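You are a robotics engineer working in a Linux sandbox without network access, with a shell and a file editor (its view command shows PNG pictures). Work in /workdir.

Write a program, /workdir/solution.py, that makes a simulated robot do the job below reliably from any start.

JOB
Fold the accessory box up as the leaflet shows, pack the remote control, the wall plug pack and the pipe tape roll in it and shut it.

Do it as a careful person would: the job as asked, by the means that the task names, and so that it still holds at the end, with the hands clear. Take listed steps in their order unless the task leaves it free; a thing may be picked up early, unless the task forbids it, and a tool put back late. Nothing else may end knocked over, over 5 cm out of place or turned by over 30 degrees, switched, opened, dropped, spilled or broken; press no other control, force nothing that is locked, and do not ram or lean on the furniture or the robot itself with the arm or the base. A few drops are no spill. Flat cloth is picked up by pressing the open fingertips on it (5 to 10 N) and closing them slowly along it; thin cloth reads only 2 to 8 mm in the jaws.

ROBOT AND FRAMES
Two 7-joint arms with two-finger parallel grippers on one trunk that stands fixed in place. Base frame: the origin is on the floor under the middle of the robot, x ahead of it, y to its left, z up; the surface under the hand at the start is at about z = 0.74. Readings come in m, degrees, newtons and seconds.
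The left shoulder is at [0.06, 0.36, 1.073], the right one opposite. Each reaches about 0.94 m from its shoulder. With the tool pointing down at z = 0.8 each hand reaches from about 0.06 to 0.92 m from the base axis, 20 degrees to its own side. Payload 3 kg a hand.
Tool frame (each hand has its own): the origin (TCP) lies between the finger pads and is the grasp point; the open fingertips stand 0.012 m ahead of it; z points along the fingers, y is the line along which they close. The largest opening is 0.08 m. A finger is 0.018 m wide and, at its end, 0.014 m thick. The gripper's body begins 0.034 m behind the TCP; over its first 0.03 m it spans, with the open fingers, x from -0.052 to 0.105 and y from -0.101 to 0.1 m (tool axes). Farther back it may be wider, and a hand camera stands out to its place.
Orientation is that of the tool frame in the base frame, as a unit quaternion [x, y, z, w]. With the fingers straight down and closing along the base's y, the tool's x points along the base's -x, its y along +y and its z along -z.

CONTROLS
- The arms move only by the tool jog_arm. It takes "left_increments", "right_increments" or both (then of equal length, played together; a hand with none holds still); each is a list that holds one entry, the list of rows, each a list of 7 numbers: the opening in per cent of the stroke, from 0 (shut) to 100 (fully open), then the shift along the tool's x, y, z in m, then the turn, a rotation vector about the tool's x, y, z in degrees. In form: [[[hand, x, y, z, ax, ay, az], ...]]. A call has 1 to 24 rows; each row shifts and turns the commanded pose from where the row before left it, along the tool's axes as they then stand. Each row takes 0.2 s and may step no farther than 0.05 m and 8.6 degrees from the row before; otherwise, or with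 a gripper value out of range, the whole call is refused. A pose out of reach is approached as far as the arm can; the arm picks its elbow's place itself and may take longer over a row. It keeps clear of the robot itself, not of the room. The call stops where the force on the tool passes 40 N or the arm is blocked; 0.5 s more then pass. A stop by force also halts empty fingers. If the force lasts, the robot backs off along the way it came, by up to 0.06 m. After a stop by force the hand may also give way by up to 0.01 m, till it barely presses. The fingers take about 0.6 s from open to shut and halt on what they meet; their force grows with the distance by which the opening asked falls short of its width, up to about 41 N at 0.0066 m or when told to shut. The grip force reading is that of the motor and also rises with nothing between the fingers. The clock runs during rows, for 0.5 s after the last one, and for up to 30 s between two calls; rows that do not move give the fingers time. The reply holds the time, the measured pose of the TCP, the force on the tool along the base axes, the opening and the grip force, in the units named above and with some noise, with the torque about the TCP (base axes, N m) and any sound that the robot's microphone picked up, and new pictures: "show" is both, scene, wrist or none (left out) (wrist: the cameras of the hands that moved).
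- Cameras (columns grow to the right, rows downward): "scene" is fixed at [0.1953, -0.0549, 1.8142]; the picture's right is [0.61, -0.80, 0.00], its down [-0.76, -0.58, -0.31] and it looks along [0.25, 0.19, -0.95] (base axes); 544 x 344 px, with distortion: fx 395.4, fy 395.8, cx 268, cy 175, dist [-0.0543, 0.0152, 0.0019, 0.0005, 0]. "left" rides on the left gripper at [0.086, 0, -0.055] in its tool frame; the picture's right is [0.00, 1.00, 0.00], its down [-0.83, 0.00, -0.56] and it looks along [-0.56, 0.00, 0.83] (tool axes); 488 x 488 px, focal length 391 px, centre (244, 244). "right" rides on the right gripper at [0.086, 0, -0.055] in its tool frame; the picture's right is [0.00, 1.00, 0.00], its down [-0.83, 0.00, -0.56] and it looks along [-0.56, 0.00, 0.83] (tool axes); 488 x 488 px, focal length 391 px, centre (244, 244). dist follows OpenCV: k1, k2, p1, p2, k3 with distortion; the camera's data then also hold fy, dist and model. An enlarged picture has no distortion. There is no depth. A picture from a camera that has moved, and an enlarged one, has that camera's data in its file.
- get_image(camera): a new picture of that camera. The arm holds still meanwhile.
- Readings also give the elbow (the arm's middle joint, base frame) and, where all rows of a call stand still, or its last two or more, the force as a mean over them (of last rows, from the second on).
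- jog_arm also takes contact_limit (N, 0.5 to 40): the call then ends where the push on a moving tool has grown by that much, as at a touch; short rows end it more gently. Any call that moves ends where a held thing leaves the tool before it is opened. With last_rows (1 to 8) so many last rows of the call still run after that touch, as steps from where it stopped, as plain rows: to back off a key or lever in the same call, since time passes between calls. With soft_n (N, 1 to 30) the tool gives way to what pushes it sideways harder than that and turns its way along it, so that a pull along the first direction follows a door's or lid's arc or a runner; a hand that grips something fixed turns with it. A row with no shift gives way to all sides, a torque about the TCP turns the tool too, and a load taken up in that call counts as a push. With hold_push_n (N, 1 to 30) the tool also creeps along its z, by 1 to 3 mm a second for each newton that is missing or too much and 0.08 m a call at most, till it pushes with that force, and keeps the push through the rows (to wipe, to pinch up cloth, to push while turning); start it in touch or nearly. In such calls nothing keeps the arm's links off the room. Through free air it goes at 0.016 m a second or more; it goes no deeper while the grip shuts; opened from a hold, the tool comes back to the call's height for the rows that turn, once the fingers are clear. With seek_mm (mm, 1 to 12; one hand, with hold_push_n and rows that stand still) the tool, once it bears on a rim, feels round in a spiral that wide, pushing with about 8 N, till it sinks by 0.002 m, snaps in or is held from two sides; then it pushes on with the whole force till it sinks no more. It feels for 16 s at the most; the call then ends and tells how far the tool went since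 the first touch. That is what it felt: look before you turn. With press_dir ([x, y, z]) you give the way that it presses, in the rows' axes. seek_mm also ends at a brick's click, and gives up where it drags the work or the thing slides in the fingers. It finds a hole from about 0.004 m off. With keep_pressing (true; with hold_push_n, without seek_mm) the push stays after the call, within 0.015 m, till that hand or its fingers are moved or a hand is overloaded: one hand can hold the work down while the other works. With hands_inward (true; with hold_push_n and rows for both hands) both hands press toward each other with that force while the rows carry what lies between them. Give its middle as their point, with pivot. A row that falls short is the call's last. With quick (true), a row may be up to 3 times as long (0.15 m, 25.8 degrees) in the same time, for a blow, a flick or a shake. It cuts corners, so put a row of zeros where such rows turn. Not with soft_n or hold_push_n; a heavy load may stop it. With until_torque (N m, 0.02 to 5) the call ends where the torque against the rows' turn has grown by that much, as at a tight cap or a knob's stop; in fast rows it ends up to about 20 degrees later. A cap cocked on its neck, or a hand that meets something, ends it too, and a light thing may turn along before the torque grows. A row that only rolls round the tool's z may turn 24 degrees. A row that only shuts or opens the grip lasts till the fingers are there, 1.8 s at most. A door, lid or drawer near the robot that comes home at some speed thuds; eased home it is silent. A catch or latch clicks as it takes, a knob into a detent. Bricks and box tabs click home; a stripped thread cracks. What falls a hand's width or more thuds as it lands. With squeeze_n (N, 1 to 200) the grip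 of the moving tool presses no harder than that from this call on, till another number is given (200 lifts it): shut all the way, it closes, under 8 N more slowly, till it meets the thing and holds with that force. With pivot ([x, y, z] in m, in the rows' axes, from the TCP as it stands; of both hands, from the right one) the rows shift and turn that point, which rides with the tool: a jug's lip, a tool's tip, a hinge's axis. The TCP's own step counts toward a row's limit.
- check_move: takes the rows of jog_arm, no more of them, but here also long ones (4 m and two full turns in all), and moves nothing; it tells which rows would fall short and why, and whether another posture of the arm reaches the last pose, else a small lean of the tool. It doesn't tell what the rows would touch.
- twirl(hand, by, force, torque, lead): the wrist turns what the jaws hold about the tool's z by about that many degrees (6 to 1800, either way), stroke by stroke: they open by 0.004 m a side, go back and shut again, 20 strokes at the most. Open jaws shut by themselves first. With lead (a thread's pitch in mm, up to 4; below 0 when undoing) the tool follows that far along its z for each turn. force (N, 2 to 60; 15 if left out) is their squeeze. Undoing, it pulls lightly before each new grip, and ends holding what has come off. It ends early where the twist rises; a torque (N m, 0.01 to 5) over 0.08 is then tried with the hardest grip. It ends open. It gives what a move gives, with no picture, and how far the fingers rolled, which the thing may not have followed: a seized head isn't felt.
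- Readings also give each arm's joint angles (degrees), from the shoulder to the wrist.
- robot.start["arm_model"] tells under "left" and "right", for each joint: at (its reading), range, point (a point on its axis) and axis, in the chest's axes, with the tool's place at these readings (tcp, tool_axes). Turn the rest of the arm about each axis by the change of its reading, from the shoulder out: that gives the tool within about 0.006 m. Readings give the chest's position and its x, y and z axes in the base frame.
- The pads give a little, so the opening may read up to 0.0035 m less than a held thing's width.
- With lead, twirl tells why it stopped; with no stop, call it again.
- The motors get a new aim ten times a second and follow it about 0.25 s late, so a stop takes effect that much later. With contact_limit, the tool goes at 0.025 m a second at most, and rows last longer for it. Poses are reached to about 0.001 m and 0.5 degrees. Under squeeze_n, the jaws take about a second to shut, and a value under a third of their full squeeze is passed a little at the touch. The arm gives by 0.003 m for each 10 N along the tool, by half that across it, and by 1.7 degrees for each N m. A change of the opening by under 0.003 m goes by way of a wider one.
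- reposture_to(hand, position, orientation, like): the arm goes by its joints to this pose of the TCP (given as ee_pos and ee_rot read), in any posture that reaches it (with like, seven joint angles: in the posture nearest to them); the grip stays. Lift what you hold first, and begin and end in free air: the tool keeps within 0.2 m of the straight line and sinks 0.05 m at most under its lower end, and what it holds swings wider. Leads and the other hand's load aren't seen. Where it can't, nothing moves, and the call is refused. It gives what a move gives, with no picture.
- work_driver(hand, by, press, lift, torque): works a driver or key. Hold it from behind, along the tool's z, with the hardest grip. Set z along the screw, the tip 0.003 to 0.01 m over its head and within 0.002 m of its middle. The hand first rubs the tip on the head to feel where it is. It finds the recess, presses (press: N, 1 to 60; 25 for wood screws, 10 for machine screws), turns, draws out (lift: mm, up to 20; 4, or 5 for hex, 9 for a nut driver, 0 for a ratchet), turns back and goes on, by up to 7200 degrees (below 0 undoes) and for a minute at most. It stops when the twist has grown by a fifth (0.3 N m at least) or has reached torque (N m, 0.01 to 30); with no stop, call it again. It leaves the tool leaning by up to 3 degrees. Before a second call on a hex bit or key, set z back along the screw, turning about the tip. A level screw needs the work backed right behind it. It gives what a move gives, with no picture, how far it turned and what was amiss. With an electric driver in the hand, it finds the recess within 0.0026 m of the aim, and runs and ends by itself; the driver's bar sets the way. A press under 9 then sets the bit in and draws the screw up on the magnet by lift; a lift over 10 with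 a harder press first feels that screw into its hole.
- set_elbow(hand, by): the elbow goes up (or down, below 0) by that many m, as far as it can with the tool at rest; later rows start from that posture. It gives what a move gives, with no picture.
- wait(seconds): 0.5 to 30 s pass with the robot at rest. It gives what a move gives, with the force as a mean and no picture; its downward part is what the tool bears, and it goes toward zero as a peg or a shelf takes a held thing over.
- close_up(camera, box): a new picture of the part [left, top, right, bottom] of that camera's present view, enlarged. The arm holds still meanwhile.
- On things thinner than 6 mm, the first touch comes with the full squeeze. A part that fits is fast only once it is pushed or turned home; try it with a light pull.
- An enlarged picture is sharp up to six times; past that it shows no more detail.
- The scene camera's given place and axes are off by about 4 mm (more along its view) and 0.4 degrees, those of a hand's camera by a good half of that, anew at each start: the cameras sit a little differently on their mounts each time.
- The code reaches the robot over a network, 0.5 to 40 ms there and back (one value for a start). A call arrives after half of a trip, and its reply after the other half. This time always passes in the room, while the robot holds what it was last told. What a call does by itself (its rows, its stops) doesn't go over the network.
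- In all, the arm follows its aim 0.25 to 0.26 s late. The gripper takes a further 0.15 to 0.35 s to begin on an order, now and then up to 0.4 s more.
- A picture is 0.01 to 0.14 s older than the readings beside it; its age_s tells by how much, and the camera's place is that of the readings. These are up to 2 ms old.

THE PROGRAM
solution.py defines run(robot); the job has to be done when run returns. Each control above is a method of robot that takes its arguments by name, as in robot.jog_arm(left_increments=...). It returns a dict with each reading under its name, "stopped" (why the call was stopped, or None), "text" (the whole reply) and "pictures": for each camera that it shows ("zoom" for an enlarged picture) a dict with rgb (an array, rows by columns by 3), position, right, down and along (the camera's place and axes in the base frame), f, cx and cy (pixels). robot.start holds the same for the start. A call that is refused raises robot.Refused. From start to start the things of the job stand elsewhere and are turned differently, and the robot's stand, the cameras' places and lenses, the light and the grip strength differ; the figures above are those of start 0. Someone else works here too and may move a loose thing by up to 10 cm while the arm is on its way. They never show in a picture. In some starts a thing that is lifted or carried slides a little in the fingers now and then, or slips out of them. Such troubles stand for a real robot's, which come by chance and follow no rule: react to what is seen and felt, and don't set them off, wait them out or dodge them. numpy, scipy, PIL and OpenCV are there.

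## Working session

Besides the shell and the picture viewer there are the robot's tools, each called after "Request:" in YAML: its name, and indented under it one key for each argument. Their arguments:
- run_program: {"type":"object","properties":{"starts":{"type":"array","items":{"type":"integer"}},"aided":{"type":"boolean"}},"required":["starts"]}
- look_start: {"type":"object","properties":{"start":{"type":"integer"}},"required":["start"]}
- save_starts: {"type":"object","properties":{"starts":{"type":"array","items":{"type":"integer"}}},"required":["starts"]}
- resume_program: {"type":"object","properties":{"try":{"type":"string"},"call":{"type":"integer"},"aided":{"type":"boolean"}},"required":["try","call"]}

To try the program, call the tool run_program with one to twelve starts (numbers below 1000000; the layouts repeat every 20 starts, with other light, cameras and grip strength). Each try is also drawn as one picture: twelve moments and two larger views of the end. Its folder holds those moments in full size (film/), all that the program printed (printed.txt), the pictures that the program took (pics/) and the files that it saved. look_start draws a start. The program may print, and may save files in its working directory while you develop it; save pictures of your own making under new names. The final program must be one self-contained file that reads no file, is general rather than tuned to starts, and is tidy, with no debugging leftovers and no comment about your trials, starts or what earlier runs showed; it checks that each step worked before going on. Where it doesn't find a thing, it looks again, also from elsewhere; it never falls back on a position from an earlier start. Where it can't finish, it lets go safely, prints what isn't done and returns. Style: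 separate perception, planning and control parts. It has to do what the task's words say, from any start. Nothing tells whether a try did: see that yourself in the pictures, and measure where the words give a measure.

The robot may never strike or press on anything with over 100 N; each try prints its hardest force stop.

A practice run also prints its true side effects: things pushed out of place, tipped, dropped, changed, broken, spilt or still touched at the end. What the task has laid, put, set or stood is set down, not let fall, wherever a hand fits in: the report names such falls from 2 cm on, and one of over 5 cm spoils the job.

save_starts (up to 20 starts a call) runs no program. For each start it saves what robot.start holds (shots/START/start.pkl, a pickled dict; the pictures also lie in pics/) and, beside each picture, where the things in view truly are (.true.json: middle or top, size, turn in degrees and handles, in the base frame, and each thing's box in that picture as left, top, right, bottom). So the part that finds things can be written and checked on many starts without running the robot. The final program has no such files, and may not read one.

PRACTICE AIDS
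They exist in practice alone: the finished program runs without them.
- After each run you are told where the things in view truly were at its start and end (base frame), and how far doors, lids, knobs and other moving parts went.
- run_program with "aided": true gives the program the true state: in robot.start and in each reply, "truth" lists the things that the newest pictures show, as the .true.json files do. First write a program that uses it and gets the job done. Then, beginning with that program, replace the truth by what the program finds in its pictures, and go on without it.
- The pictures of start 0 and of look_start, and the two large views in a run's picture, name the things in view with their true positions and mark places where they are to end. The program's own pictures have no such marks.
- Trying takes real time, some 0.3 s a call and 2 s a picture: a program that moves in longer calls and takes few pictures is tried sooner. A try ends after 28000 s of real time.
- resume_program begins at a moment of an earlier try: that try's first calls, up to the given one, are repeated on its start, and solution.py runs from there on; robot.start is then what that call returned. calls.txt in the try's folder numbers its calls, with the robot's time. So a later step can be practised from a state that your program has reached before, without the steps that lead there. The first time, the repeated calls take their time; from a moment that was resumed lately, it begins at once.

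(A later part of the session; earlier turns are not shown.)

```bash
cd /workdir/dev; ls; wc -l src/*; cat mk.sh
```

```text
all1.py
arms.py
crops.py
e1.py
e10.py
e11.py
e12.py
e13.py
e14.py
e15.py
e16.py
e17.py
e2.py
e3.py
e4.py
e5.py
e6.py
e7.py
e8.py
e9.py
ev.py
ev2.py
ev3.py
fake.py
kin.py
last.sh
layouts.py
lg.sh
lib0.py
looks.py
mk.sh
mont.py
opt.py
pics
post.py
rect.py
src
src_039
src_041
src_042
src_043
src_044
st.py
t.py
t2.py
x.py
x_inject.py
  158 src/10_geometry.py
   35 src/20_truth.py
  342 src/25_eyes.py
  384 src/30_plan.py
  230 src/40_control.py
  722 src/50_fold.py
  127 src/90_dev.py
 1998 total
#!/bin/bash
# mk.sh stub|eyes|final [extra]
cd /workdir/dev/src
case $1 in
stub) cat 10_geometry.py 20_truth.py 30_plan.py 40_control.py 50_fold.py 90_dev.py $2 > /workdir/solution.py;;
eyes) cat 10_geometry.py 20_truth.py 25_eyes.py 30_plan.py 40_control.py 50_fold.py 90_dev.py $2 > /workdir/solution.py;;
final) cat 10_geometry.py 25_eyes.py 30_plan.py 40_control.py 50_fold.py > /workdir/solution.py;;
esac
```

```bash
cd /workdir/dev; cat src/50_fold.py | head -520
```

```text
# ======================================================================================================
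# The job
# ======================================================================================================

Load = namedtuple('Load', 'name grasp level')       # level is the frame in which the grasp is meant


class Job:
    """The steps of the job, with what is known of the box and the accessories."""

    def __init__(self, robot):
        self.arms = Arms(robot)
        self.eyes = Eyes()
        self.box = TABLE
        self.folds = dict.fromkeys(PANELS, 0.0)
        self.spots = {}                             # of the accessories on the table
        self.far_limit = 0.0                        # up to this x the table is known to be free
        self.place = None                           # where the box is folded
        self.felt_table = False
        self.holder, self.hold_at = None, HOLD_AT   # the hand on the front wall
        self.first_side = None
        self.load = None

    # -- helpers ---------------------------------------------------------------------------------------

    def go(self, paths, speed=FAST, **options):
        self.arms.move(self.box, paths, speed, **options)

    def jump(self, side, aim, posture):
        self.arms.reposture(self.box, side, aim, posture)

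    def freer_side(self, preferred, aims, posture):
        """The preferred hand, unless the aims lie too near its shoulder."""
        return max((preferred, -preferred),
                   key=lambda side: min(8.0, self.arms.slack(self.box, side, aims(side), posture)))

    def is_folded(self, panel, fold):
        return fold.least <= self.folds[panel] <= fold.most

    def is_locked(self, side):
        """A side wall stays upright only with its tabs in their slots."""
        return self.is_folded(f'{HAND[side]} outer wall', SIDE_WALL)

    def note_side_wall(self, side, angles):
        self.folds.update({f'{HAND[side]} {part}': angle for part, angle in angles.items()})

    # -- getting over trouble --------------------------------------------------------------------------

    def attempt(self, step, tries=6):
        """Runs a step; where it fails, the hands back out, the box is measured anew and the step is run again."""
        for count in range(1, tries + 1):
            try:
                if count > 1:
                    self.withdraw()
                    self.look_again()
                return step()
            except Failed:
                if count == tries:
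                    raise

    def withdraw(self):
        """Frees each hand but the one that still holds the box, which sets the box down."""
        arms = self.arms
        if self.holder and not self.has_card(self.holder):
            side, self.holder = self.holder, None
            self.lift_off(side)
        if self.load and not self.has_item(self.load.grasp):
            self.load = None
        for side in HAND:
            if self.load and side == self.load.grasp.side:
                arms.back_out(side, self.box.origin[2] + 0.09)
                self.lay_aside()
            elif side != self.holder:
                arms.unload(self.box, side, 1, CREEP)
                if arms.width(side) > arms.command[side].opening + 1:
                    arms.jaws(side, min(FULL_OPENING, arms.width(side) + 20))
                arms.back_out(side, self.box.origin[2] + (CLEAR - 10) / 1000)
        if self.holder:
            self.set_down()

    def lift_off(self, side):
        """Takes a hand straight up off a wall, with its jaws so wide open that the wall springs free."""
        self.arms.jaws(side, FULL_OPENING)
        self.arms.shift(self.box, side, (0, 0, max(0.0, CLEAR - self.arms.tip(side, self.box)[2])), 50)

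    def let_go(self):
        """Leaves everything standing on the table, with the hands clear of it."""
        for step in (self.withdraw, self.release, self.go_to_lookouts):
            try:
                step()
            except Failed as trouble:
                print(f'While letting go: {trouble}.')

    # -- looking ---------------------------------------------------------------------------------------

    def go_to_lookout(self, side, place=LOOKOUTS[0]):
        between, aim = Frame((self.box.origin + TABLE.origin) / 2), lookout(side, place)
        if np.linalg.norm(self.arms.tip(side, between) - aim.tip) > 40:
            self.arms.reposture(between, side, aim, upright_posture(90))
        if self.arms.width(side) < FULL_OPENING - 5:
            self.arms.jaws(side, FULL_OPENING, rows=1)

    def go_to_lookouts(self, place=LOOKOUTS[0]):
        for side in HAND:
            if side != self.holder:
                self.go_to_lookout(side, place)

    def look_over_table(self, v):
        for side in HAND:
            self.arms.reposture(TABLE, side, overview(side, v), upright_posture(0))
        self.arms.move(TABLE, {side: overview(side, v) for side in HAND})
        return self.arms.pictures()

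    def survey(self):
        """Finds the blank and the accessories from two places for each hand; gives the pictures."""
        free = ['front wall'] if self.felt_table else []
        for v in OVERVIEWS:
            replies = [self.look_over_table(v)]
            self.go_to_lookouts()
            replies.append(self.arms.pictures())
            try:
                self.box, self.folds = self.eyes.find_box(replies, self.box, self.folds, free)
                break
            except Unseen:
                if v == OVERVIEWS[-1]:
                    raise
        if not self.felt_table:
            self.box = self.eyes.calibrate(replies, self.box, self.folds, 2.0)
        self.far_limit = max(self.far_limit, self.box.to_world(BLANK_CORNERS)[:, 0].max())
        self.place = work_place(self.box, self.far_limit)
        for name in ITEMS:
            self.spots[name] = self.eyes.find_item(replies, name, self.box) or self.seek(name)
        return replies

    def seek(self, name):
        """Looks for an accessory all over the table."""
        for v in OVERVIEWS:
            spot = self.eyes.find_item([self.look_over_table(v)], name, self.box)
            self.go_to_lookouts()
            if spot:
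                return spot
        raise Unseen(f'the {name} is not seen')

    def look(self, free=()):
        """Measures where the box is and how the free panels stand; gives how far the box was off."""
        free = [name for name in PANELS if name in free]
        seen, self.folds = self.eyes.find_box([self.arms.pictures()], self.box, self.folds, free)
        off = self.box.distance(seen)
        if self.holder:
            aside = self.box.to_local(seen.origin)[1]
            self.box = self.box.shifted(v=aside)
            self.hold_at -= self.holder * aside
        else:
            self.box = seen
        return off

    def look_from_above(self, *free):
        for place in LOOKOUTS:
            self.go_to_lookouts(place)
            try:
                return self.look(free)
            except Unseen:
                if place == LOOKOUTS[-1]:
                    raise

    def verify(self, wanted, *disturbed):
        """Looks whether panels are folded as wanted, and measures those that may have moved along."""
        before = self.folds
        self.folds = {**before, **{name: fold.rest for name, fold in wanted.items()}}
        try:
            self.look_from_above(*wanted, *disturbed)
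        except Failed:
            self.folds = before
            raise
        for name, fold in wanted.items():
            if not self.is_folded(name, fold):
                raise Failed(f'the {name} stands at {self.folds[name]:.0f} degrees')

    def look_again(self):
        """Measures every large panel that is free to have moved."""
        if self.felt_table:
            loose = [f'{HAND[side]} {part} wall' for side in HAND if not self.is_locked(side)
                     for part in ('outer', 'inner')]
            self.look_from_above('back wall', 'lid', 'tuck', *loose, *([] if self.holder else ['front wall']))

    # -- front wall ------------------------------------------------------------------------------------

    def fold_front_wall(self):
        if not self.is_folded('front wall', FRONT_WALL):
            self.raise_front_wall()
        self.hold(self.freer_side(facing_side(self.box), lambda hand: [over_front_wall(hand, -80, HOLD_AT, 110)],
                                  HOLDING_POSTURE))
        self.first_side = -self.holder

    def raise_front_wall(self):
        surveyed = self.survey()
        for name in ITEMS:
            if in_the_way(name, self.spots[name], self.box, self.place, self.far_limit):
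                self.pick_up(name, False)
                self.lay_aside()
        side = self.freer_side(facing_side(self.box),
                               lambda hand: [at_front_edge(hand, 30), before_front_wall(hand, 120)], NEAR_POSTURE)
        self.jump(-side, moved(pinning_base(-side, 200), -8, -side * 180), PINNING_POSTURE)
        self.jump(side, moved(at_front_edge(side, 100), u=48), NEAR_POSTURE)
        self.hover_over_blank(side)
        if not self.felt_table:
            self.feel_table(side)
            self.eyes.calibrate(surveyed, self.box, self.folds, 0.3)
        if self.folds['front wall'] < 18:
            self.pry_front_wall(side)
        else:
            self.go({side: [at_front_edge(side, 70), at_front_edge(side, 8)], -side: pinning_base(-side, 12)}, STEADY)
            self.pin(-side, (5, 0, 25))
        self.push_front_wall(side)
        self.verify({'front wall': FRONT_WALL})

    def hover_over_blank(self, side):
        self.go({side: moved(at_front_edge(side, 70), u=38), -side: pinning_base(-side, 60)})
        if self.look() > 8:
            raise Failed('the blank was moved')

    def feel_table(self, side):
        over = moved(at_front_edge(side, 9), u=53)
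        self.go({side: over}, STEADY)
        if not self.arms.touch(self.box, side, moved(over, w=-12), CREEP, 3):
            raise Failed('no card is felt under the hand')
        rise = self.arms.tip(side, self.box)[2] - CARD - FINGER_CORNER
        self.hover_over_blank(side)
        self.box = self.box.shifted(w=rise)
        self.place = Frame((*self.place.origin[:2], self.box.origin[2]))
        self.felt_table = True

    def pin(self, side, force):
        """Sets fingertips that hover 3 mm over the card down on it and loads them."""
        self.arms.shift(self.box, side, (0, 0, -4.5), CREEP)
        self.arms.bear(self.box, side, force)
        if self.arms.force(side, self.box)[2] < 0.7 * force[2]:
            raise Failed(f'the {HAND[side]} hand finds no hold on the card')

    def pry_front_wall(self, side, push=17.0):
        """A finger presses on the wall's cut edge and lifts it by friction, while the other hand pins the base."""
        arms, first = self.arms, max(0.0, self.folds['front wall'])
        edge, low = front_edge(first)[0], max(1.0, front_edge(first)[2] - 6)
        self.go({side: [at_front_edge(side, 30), at_front_edge(side, low + 4)], -side: pinning_base(-side, 12)}, STEADY)
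        arms.settle(self.box, side, (edge - 12.5, side * LIFT_AT, low + 1), 10)
        arms.settle(self.box, side, (edge - 7, side * LIFT_AT, low), CREEP)
        self.pin(-side, (7, 0, 25))
        for _ in range(8):
            felt = -arms.force(side, self.box)[0]
            if felt > push - 1:
                break
            arms.shift(self.box, side, (np.clip((push - felt) * YIELD, 0.3, 2 if felt < 3 else 4), 0, 0),
                       2 if felt < 3 else 5, pause=3)
        self.box = self.box.shifted(u=arms.tip(side, self.box)[0] + HALF_FINGER - edge)
        angles = [first] + [angle for angle in (8, 14, 20, 28, 37, 46, 54) if angle > first + 3]
        for reached, angle in zip(angles, angles[1:]):
            inward = heading(-reached)
            missing = push + arms.force(side, self.box) @ inward
            arms.shift(self.box, side, front_edge(angle) - front_edge(reached) + inward * np.clip(0.4 * missing, -2, 2),
                       10, pause=3)
            if -arms.force(side, self.box)[0] < 1.5:
                raise Failed('the front wall slipped off the finger')
        arms.unload(self.box, side, 0, 3)
        arms.bear(self.box, -side, (5, 0, 23), within=4, speed=CREEP)
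        self.go({side: [at_front_edge(side, 50), at_front_edge(side, 10)]}, 50)

    def push_front_wall(self, side):
        self.go({side: [before_front_wall(side, angle) for angle in steps(20, 120, 5)]}, 35)
        self.arms.rest(3.5)
        self.go({side: [before_front_wall(side, 100), moved(at_front_edge(side, 50), u=26)]}, 50)
        self.arms.unload(self.box, -side, 3)
        self.go({side: moved(at_front_edge(side, 95), u=33), -side: moved(pinning_base(-side, 160), 12, -side * 150)})

    # -- holding the box -------------------------------------------------------------------------------

    def tipping(self, pitch):
        return tipping(self.holder, self.hold_at, pitch)

    def has_card(self, side):
        return 1.2 < self.arms.width(side) < 4.5

    def check_hold(self, side, part):
        for _ in range(3):
            if self.arms.width(side) > CARD + 1:
                self.arms.jaws(side, 0, rows=4)
        if not self.has_card(side):
            raise Failed(f'the {HAND[side]} hand does not have the {part} in its jaws')

    def hold(self, side):
        """Sees to it that this hand, and no other, holds the front wall."""
        if side == self.holder:
            return
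        at = HOLD_INSIDE_WING if self.folds[f'{HAND[side]} wing'] > 45 else HOLD_AT
        if self.holder or any(map(self.is_locked, HAND)):
            self.grip_upright_wall(side, at)
        else:
            self.grip_leaning_wall(side, at)
        self.check_hold(side, 'front wall')
        self.release()
        self.holder, self.hold_at = side, at
        self.folds['front wall'] = 89.0

    def grip_leaning_wall(self, side, at):
        """The jaws close on the front wall, which still leans out, and set it upright."""
        def astride(share, opening):
            return moved(holding(side, at), u=-45 * cos(angle) * share)._replace(opening=opening)
        angle = self.folds['front wall']
        gap = CARD + 34 * abs(cos(angle))
        self.jump(side, moved(astride(1, None), w=100), HOLDING_POSTURE)
        self.go({side: moved(astride(1, gap + 30), w=60)}, STEADY)
        self.lower_over_wall(side, astride(1, None))
        self.arms.jaws(side, gap + 3, rows=2)
        self.arms.insist(self.box, side, [astride(share, gap * share) for share in (0.75, 0.5, 0.25, 0, 0, 0, 0)])

    def grip_upright_wall(self, side, at):
        self.jump(side, over_front_wall(side, -95, 170, 150), HOLDING_POSTURE)
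        self.go({side: [over_front_wall(side, -95, at, 110, 36), over_front_wall(side, -HALF_DEPTH, at, 85)]})
        self.lower_over_wall(side, holding(side, at))
        self.arms.jaws(side, 0, rows=6)

    def lower_over_wall(self, side, aim):
        """Lowers open jaws astride the front wall; a box that nobody holds is first checked to be in its place."""
        if not self.holder and self.look() > 10:
            raise Failed('the box was moved')
        self.go({side: aim}, STEADY)

    def release(self):
        side, self.holder = self.holder, None
        if side:
            self.arms.jaws(side, 36)
            way = (-HALF_DEPTH, self.hold_at, 73), (-100, self.hold_at, 85), (-100, 170, 130)
            self.go({side: [over_front_wall(side, *tip) for tip in way]})

    def set_down(self):
        self.go({self.holder: lowering(self.holder, self.hold_at, self.arms.aim(self.holder, self.box))}, 60)

    def drag(self, goal):
        """Slides the box over the table by its front wall."""
        self.box = goal
        self.go({self.holder: self.tipping(0)}, STEADY, turn_rate=20)

    def make_room(self, depth, most=50.0):
        """Draws the box nearer if less than that many mm of table are known to be free beyond its middle."""
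        self.drag(self.place.shifted(u=-np.clip(depth - 1000 * (self.far_limit - self.place.origin[0]), 0, most)))

    # -- back wall -------------------------------------------------------------------------------------

    def fold_back_wall(self):
        self.hold(-self.first_side)
        if not self.is_folded('back wall', BACK_WALL):
            self.swing_base_over()
        self.drag(self.place)
        self.verify({'back wall': BACK_WALL}, 'lid')

    def swing_base_over(self):
        """The other hand pins the back wall while the base is swung up and over about its crease."""
        arms, side, at = self.arms, self.holder, self.hold_at
        first = self.folds['back wall'] * (self.folds['back wall'] > 8)
        self.drag(swinging_place(self.place, self.far_limit))
        self.go({side: [swung(side, at, angle) for angle in steps(0, first, 5)]}, 60)
        self.jump(-side, pinning_back(-side, 150, 160, 200), upright_posture(180))
        self.go({-side: pinning_back(-side, 114, 80, 60)})
        self.go({-side: pinning_back(-side, 114, 80, 11.5)}, STEADY)
        self.pin(-side, (0, 0, 16))
        self.go({side: [swung(side, at, angle) for angle in steps(first, 100, 5)]}, 60)
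        arms.unload(self.box, -side, 3)
        self.go({-side: [pinning_back(-side, *tip) for tip in ((150, 80, 40), (185, 200, 130), (170, 330, 210))]})
        self.go({side: [swung(side, at, angle) for angle in steps(100, 128, 4)]}, 50)
        reached = 128
        while reached < 152 and np.linalg.norm(arms.force(side, self.box)) < 22:
            self.go({side: [swung(side, at, reached + 4), swung(side, at, reached + 8)]}, 30)
            reached += 8
        arms.rest(6)
        self.go({side: [swung_back(side, at, angle) for angle in steps(reached, 20, 6)]}, STEADY)
        self.box = self.box.shifted(u=-DRAWN)
        self.set_down()
        self.check_hold(side, 'front wall')

    # -- ears ------------------------------------------------------------------------------------------

    def fold_ears(self, side):
        front, back = f'{HAND[side]} front ear', f'{HAND[side]} back ear'
        self.hold(-side)
        if not self.is_folded(front, EAR):
            self.fold_front_ear(side)
        if not self.is_folded(back, EAR):
            self.fold_back_ear(side)
        self.verify({front: EAR, back: EAR}, 'back wall', 'lid')

    def fold_front_ear(self, side, final=163.0):
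        self.jump(side, moved(at_front_ear(side, -12), w=114), NEAR_POSTURE)
        self.go({side: [moved(at_front_ear(side, -12), w=74), at_front_ear(side, -12)]})
        self.go({side: [at_front_ear(side, angle) for angle in steps(-12, final, 10)]}, 50)
        self.arms.rest(3.5)
        way_back = [at_front_ear(side, angle) for angle in steps(final, 70, 20)]
        self.go({side: way_back + [moved(way_back[-1], w=64)]}, STEADY)

    def fold_back_ear(self, side, final=160.0, pitch=8.0):
        slope = self.folds['back wall'] - pitch
        self.make_room(250, 22)
        self.jump(side, moved(at_back_ear(side, -20, slope), v=side * 90, w=45), SIDEWAYS_POSTURE)
        self.go({side: at_back_ear(side, -20, slope), -side: self.tipping(pitch)})
        self.go({side: [at_back_ear(side, angle, slope) for angle in steps(-20, final, 8)]}, 50)
        self.arms.rest(3.5)
        self.go({side: [at_back_ear(side, 110, slope), peg(side, (12, side * 128, 50), attitude(side, away=-5)),
                        peg(side, (0, side * 180, 120), attitude(side))]}, STEADY)
        self.set_down()
        self.drag(self.place)

    # -- side walls ------------------------------------------------------------------------------------

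    def fold_side_wall(self, side):
        self.hold(-side)
        if not self.is_locked(side):
            self.lock_side_wall(side)
        self.note_side_wall(side, LOCKED_SIDE)
        self.verify({f'{HAND[side]} outer wall': SIDE_WALL, 'back wall': UPRIGHT_WALL}, 'lid')

    def lock_side_wall(self, side):
        if self.folds[f'{HAND[side]} wall top'] < CURLED_SIDE['wall top']:
            self.raise_side_flap(side)
            way = rolling_straight_flap(side)
        else:
            self.reach_for_curled_flap(side)
            way = rolling_curled_flap(side)
        self.note_side_wall(side, CURLED_SIDE)
        try:
            self.roll_inner_wall(side, way)
            self.press_tabs_home(side)
        except Failed:
            self.lift_off(side)
            raise
        self.arms.jaws(side, 26)
        self.go({side: [astride_side_wall(side, 90), moved(astride_side_wall(side, CLEAR), v=side * 70)]})
        self.go({-side: self.tipping(0)}, 20)

    def raise_side_flap(self, side):
        """The box is tipped so that a finger gets under the flap, and is set down on that finger."""
        def lift(last):
            self.go({side: [under_side_flap(side, angle) for angle in steps(17.5, last, 4)]}, 60)
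        beside = beside_box(side, -47, 256, 30)
        self.jump(side, beside_box(side, -47, 270, 130), RAISING_POSTURE)
        self.go({side: beside, -side: [self.tipping(pitch) for pitch in steps(0, 40, 8)]}, 2 * STEADY)
        self.go({side: under_side_flap(side, 17.5)}, STEADY)
        self.set_down()
        self.arms.bear(self.box, -side, (0, 0, 11), within=4)
        if self.folds['back wall'] < 78:
            lift(60)
            way = [beside_box(side, -47, 265, 70), beside_box(side, 0, 255, 150)]
            self.go({side: [under_side_flap(side, 45), under_side_flap(side, 30), *way,
                            behind_wing(side, 60, 190), behind_wing(side, 60)]})
            self.go({side: [behind_wing(side, slope) for slope in steps(60, 99, 8)]}, STEADY)
            self.arms.rest(3)
            self.go({side: [behind_wing(side, 70), behind_wing(side, 70, 190)]}, STEADY)
            self.go({side: [*way[::-1], beside, under_side_flap(side, 17.5)]})
        lift(85)
        self.go({side: [straddling(side, 137, 104, opening, 15) for opening in (14, 28, 42, 56)]})

    def reach_for_curled_flap(self, side):
        start = rolling_curled_flap(side)[0]
        self.jump(side, moved(start, w=80), upright_posture(0))
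        self.go({side: start}, STEADY)
        self.arms.bear(self.box, -side, (0, 0, 11), within=4)

    def roll_inner_wall(self, side, way_over):
        """One finger leads the inner wall over and down while the other comes behind the outer wall."""
        self.go({side: way_over}, 60)
        self.go({side: straddling(side, 56, 56, 56, 15)}, 40)
        self.arms.bear(self.box, -side, (0, 0, 3))
        self.arms.insist(self.box, side, closing_on_side_wall(side), 20)

    def press_tabs_home(self, side):
        self.arms.clicked = False
        for opening in (8.3, 9.0, 8.3, 9.5, 8.0, 9.0):
            try:
                if self.squeeze_side_wall(side):
                    self.press_wall_top(side, opening)
            except Stopped:
                self.arms.insist(self.box, -side, self.tipping(0), 10)
            self.arms.unload(self.box, side, 1, 20)
            if self.arms.clicked:
                return
        raise Failed(f'the tabs of the {HAND[side]} wall did not click')

    def squeeze_side_wall(self, side):
        """Tells whether the jaws could be shut on the doubled wall; rising eases its tabs over the floor."""
        arms = self.arms
        arms.insist(self.box, side, [astride_side_wall(side, 26, opening) for opening in (12, 3, 0, 0, 0)], 20)
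        for w in (28, 30, 31, 32, 33, 34):
            if arms.width(side) > 10:
                arms.insist(self.box, side, [astride_side_wall(side, w, 0)] * 5, 10)
        if arms.width(side) < 7:
            raise Failed(f'the {HAND[side]} inner wall is not between the jaws')
        return arms.width(side) < 12

    def press_wall_top(self, side, opening):
        """The jaws keep the tabs over their slots while the palm presses the wall's top down till they click."""
        arms, box = self.arms, self.box
        arms.jaws(side, opening)
        arms.shift(box, side, (0, 0, min(-8.0, 23 - arms.aim(side, box).tip[2])), 6, pause=3)
        for push in (20, 27, 32):
            if not arms.clicked:
                arms.bear(box, side, (0, 0, push), within=4, speed=5, until_click=True)
            if not arms.clicked:
                arms.insist(box, side, [moved(arms.aim(side, box), u) for u in (-2.5, 2.5, 0, 0, 0)], 6)
            if arms.tip(side, box)[2] < 22 and push > 20:
                break

    # -- wings and lid ---------------------------------------------------------------------------------

    def fold_wing(self, side):
        def sweep(angles, speed):
            self.go({side: [at_wing(side, angle) for angle in angles],
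                     -side: [self.tipping(wing_pitch(angle)) for angle in angles]}, speed)
        self.hold(-side)
        self.jump(side, moved(at_wing(side, -20), v=side * 90), SIDEWAYS_POSTURE)
        self.go({side: at_wing(side, -20)})
        sweep(steps(-20, 180, 8), 50)
        self.arms.rest(2)
        sweep(steps(180, 75, 15), STEADY)
```

```bash
cd /workdir/dev; sed -n 520,730p src/50_fold.py
```

```text
        sweep(steps(180, 75, 15), STEADY)
        self.go({side: peg(side, (0, side * 190, 160), attitude(side)), -side: self.tipping(0)})
        self.verify({f'{HAND[side]} wing': WING}, 'lid')

    def open_lid(self):
        if not (self.is_folded('lid', LID_BACK) and self.is_folded('tuck', TUCK_BENT)):
            self.bend_lid_back(self.first_side)
        if self.holder:
            self.drag(self.place)
            self.release()
        self.verify({'lid': LID_BACK, 'tuck': TUCK_BENT})

    def bend_lid_back(self, side, last=-8.0):
        """Bends the lid back by its tuck flap, which folds the flap too."""
        def tuck(lid):
            return np.interp(lid, (last, first), (last + 100, first + self.folds['tuck']))
        first = LID_UP - 7 + min(0.0, self.folds['lid'] + 7)
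        self.hold(-side)
        self.make_room(300)
        above = on_tuck(side, first, tuck(first), 85)._replace(opening=FULL_OPENING)
        self.jump(side, moved(above, v=side * 100), HOLDING_POSTURE)
        self.go({side: [above, on_tuck(side, first, tuck(first))]})
        self.arms.jaws(side, 0, rows=6)
        self.check_hold(side, 'tuck flap')
        self.go({side: [on_tuck(side, lid, tuck(lid)) for lid in steps(first, last, 6)]}, 60)
        self.arms.rest(3.5)
        self.go({side: [on_tuck(side, lid, tuck(last)) for lid in steps(last, LID_WIDE, 8)]}, STEADY)
        self.arms.jaws(side, 40)
        above = on_tuck(side, LID_WIDE, tuck(last), 85)
        self.go({side: [above, moved(above, v=side * 150)]})
        self.folds.update({'lid': LID_BACK.rest, 'tuck': TUCK_BENT.rest})

    # -- accessories -----------------------------------------------------------------------------------

    def best_grasp(self, name, spot, for_packing):
        """The grasp to use, and by how much it is crowded."""
        return min(((grasp, crowding(grasp, spot, self.arms.shoulder(grasp.side), self.far_limit))
                    for grasp in grasps(name, spot, for_packing)), key=lambda choice: choice[1])

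    def pick_up(self, name, for_packing):
        """Lifts an accessory clear of the table, looking at it once more from just above."""
        arms = self.arms
        for _ in range(6):
            planned = self.spots[name]
            grasp, _ = self.best_grasp(name, planned, for_packing)
            side, level = grasp.side, Frame(planned.origin)
            self.go_to_lookout(-side)
            arms.reposture(level, side, over_item(grasp, 130), upright_posture(grasp.spin))
            arms.move(level, {side: over_item(grasp, 70, FULL_OPENING)})
            spot = self.eyes.find_item([arms.pictures()], name, planned, 130)
            if spot and spot.distance(planned) < 15 and abs(wrap(spot.yaw - planned.yaw, 180)) < 10:
                level = Frame(spot.origin, wrap(spot.yaw - planned.yaw, 180))
                if self.close_on(Load(name, grasp, level)):
                    return
            arms.jaws(side, FULL_OPENING)
            arms.move(level, {side: over_item(grasp, 130)})
            self.spots[name] = spot or self.seek(name)
        raise Failed(f'the {name} could not be picked up')

    def close_on(self, load):
        """Grips and lifts an accessory, and tells whether it came along."""
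        arms, (name, grasp, level) = self.arms, load
        arms.move(level, {grasp.side: over_item(grasp, 38)})
        if arms.touch(level, grasp.side, over_item(grasp, grip_height(name)), SLOW, 6):
            return False
        arms.jaws(grasp.side, 0, rows=6)
        try:
            for lift, speed in ((14, 40), (30, STEADY)):
                if self.has_item(grasp):
                    arms.move(level, {grasp.side: over_item(grasp, grip_height(name) + lift)}, speed)
        except Slipped:
            return False
        self.load = load if self.has_item(grasp) else None
        return bool(self.load)

    def has_item(self, grasp):
        return abs(self.arms.width(grasp.side) - grasp.width) < 4

    def lay_aside(self):
        """Lays the carried accessory down far out on its side of the table."""
        arms, (name, grasp, level) = self.arms, self.load
        side, low = grasp.side, grip_height(name)
        spot = parking_spot(self.spots[name], [self.spots[other] for other in self.spots if other != name], self.place,
                            lambda free: self.best_grasp(name, free, True)[1])
        level = Frame(spot.origin, level.yaw)
        arms.move(level, {side: over_item(grasp, arms.tip(side, level)[2])}, 1.5 * STEADY)
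        arms.move(level, {side: over_item(grasp, low + 12)}, STEADY)
        arms.touch(level, side, over_item(grasp, low - 1), 6, 3)
        self.load, self.spots[name] = None, spot
        arms.jaws(side, FULL_OPENING)
        arms.move(level, {side: over_item(grasp, 130)})

    def pack(self, name):
        if not self.is_packed(name):
            self.put_in_box(name)
            self.look_from_above('lid')
            if not self.is_packed(name):
                raise Failed(f'the {name} is not seen in the box')
        self.spots.pop(name, None)
        if name == REMOTE:
            self.shake_down(LEFT)

    def is_packed(self, name):
        """Whether the pictures that were just taken show an accessory inside the box."""
        spot = self.eyes.find_item([self.arms.reply], name, self.box.shifted(w=CARD), 90)
        return bool(spot) and bool(np.all(abs(self.box.to_local(spot.origin)[:2]) < (HALF_DEPTH - 12, HALF_WIDTH - 20)))

    def put_in_box(self, name):
        arms = self.arms
        if self.best_grasp(name, self.spots[name], True)[1] > 0:
            self.pick_up(name, False)
            self.lay_aside()
        self.pick_up(name, True)
        grasp = self.load.grasp
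        way_over, way_in, way_down, way_out = packing_ways(grasp.side, name)
        self.go({grasp.side: way_over}, 0.7 * FAST)
        if self.look() > 10:
            self.go({grasp.side: way_over[-1]}, STEADY)
        self.go({grasp.side: way_in}, 50)
        arms.touch(self.box, grasp.side, way_down, 15, 5)
        self.load = None
        arms.jaws(grasp.side, grasp.width + 5)
        self.go({grasp.side: way_out}, 1.5 * STEADY)

    def shake_down(self, side, pitch=40.0):
        """Tips the box so that the remote control slides to the back wall."""
        self.hold(side)
        self.make_room(280)
        self.go({side: [self.tipping(angle) for angle in steps(0, pitch, 8)]}, 60)
        self.set_down()
        self.drag(self.place)
        self.release()
        self.look_from_above()

    # -- shutting --------------------------------------------------------------------------------------

    def bring_lid_forward(self, side):
        if not self.is_folded('lid', LID_FORWARD):
            self.push_lid_over(side)
        self.verify({'lid': LID_FORWARD, 'tuck': TUCK_BENT})

    def push_lid_over(self, side, last=142.0):
        """Pushes the open lid over by its tuck flap, so that it comes to rest leaning forward."""
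        first = LID_UP + self.folds['lid']
        upright = max(first, 80.0)
        if first < 70:
            self.hold(-side)
            self.drag(self.place)
        start = astride_tuck(side, first)
        self.jump(side, moved(start, v=side * 100, w=60), HOLDING_POSTURE)
        self.go({side: [moved(start, w=60), start]})
        self.go({side: [behind_tuck(side, slope) for slope in steps(first - 5, upright, 5)]}, 50)
        self.release()
        self.go_to_lookout(-side)
        self.go({side: [behind_tuck(side, slope) for slope in steps(upright, last, 5)]}, 50)
        self.arms.rest(3)
        self.go({side: [behind_tuck(side, slope, 70) for slope in steps(last, 100, 6)]
                 + [moved(behind_tuck(side, 100, 70), w=60)]}, STEADY)

    def shut_lid(self, side):
        """One hand draws the lid down and backs the box, the other steers the tuck flap behind the front wall."""
        arms, other = self.arms, -side
        waiting = away_from_tuck(other)[-1]
        self.jump(other, waiting, NEAR_POSTURE)
        self.jump(side, moved(claw(side, 85, 30), w=90), HOLDING_POSTURE)
        self.go({side: claw(side, 85), other: waiting})
        self.go({side: [claw(side, gape) for gape in steps(85, 34, 5)]}, 50)
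        self.go({other: [before_tuck(other, 32, 50, 30), before_tuck(other, 32, 50, 8)]}, STEADY)
        self.go({other: [before_tuck(other, 32, bend) for bend in steps(50, 114, 5)]}, 30)
        for gape, bend in ((28, 112), (25, 110), (22, 106)):
            self.go({side: claw(side, gape + 2), other: before_tuck(other, gape, bend)}, 15)
        if sum(arms.force(hand, self.box)[2] for hand in HAND) > 12:
            raise Failed('the tuck flap landed on the front wall')
        arms.shift(self.box, other, (-25, 0, 10), 40)
        self.go({other: away_from_tuck(other)})
        self.go({side: [claw(side, gape, np.interp(gape, (0, 24), (22, 40))) for gape in steps(24, -3, 3)]}, 20)
        arms.rest(4)
        self.go({side: moved(claw(side, 0, 22), w=60)}, STEADY)
        self.verify({'lid': LID_SHUT, 'tuck': TUCK_IN})


def run(robot):
    job = Job(robot)
    tasks = [('folding the front wall', job.fold_front_wall),
             ('folding the back wall', job.fold_back_wall),
             ('folding in the first two ears', lambda: job.fold_ears(-job.first_side)),
             ('folding in the other two ears', lambda: job.fold_ears(job.first_side)),
             ('locking the first side wall', lambda: job.fold_side_wall(job.first_side)),
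             ('locking the other side wall', lambda: job.fold_side_wall(-job.first_side)),
             ('folding the first lid wing', lambda: job.fold_wing(-job.first_side)),
             ('folding the other lid wing', lambda: job.fold_wing(job.first_side)),
             ('folding the tuck flap', job.open_lid),
             *((f'packing the {name}', lambda name=name: job.pack(name)) for name in ITEMS),
             ('bringing the lid forward', lambda: job.bring_lid_forward(LEFT)),
             ('shutting the lid', lambda: job.shut_lid(LEFT))]
    for index, (title, task) in enumerate(tasks):
        try:
            job.attempt(task)
        except Failed as trouble:
            job.let_go()
            print(f'Gave up {title}: {trouble}. Not done: {", ".join(title for title, _ in tasks[index:])}.')
            return
    print('The box is folded, packed and shut.')
```

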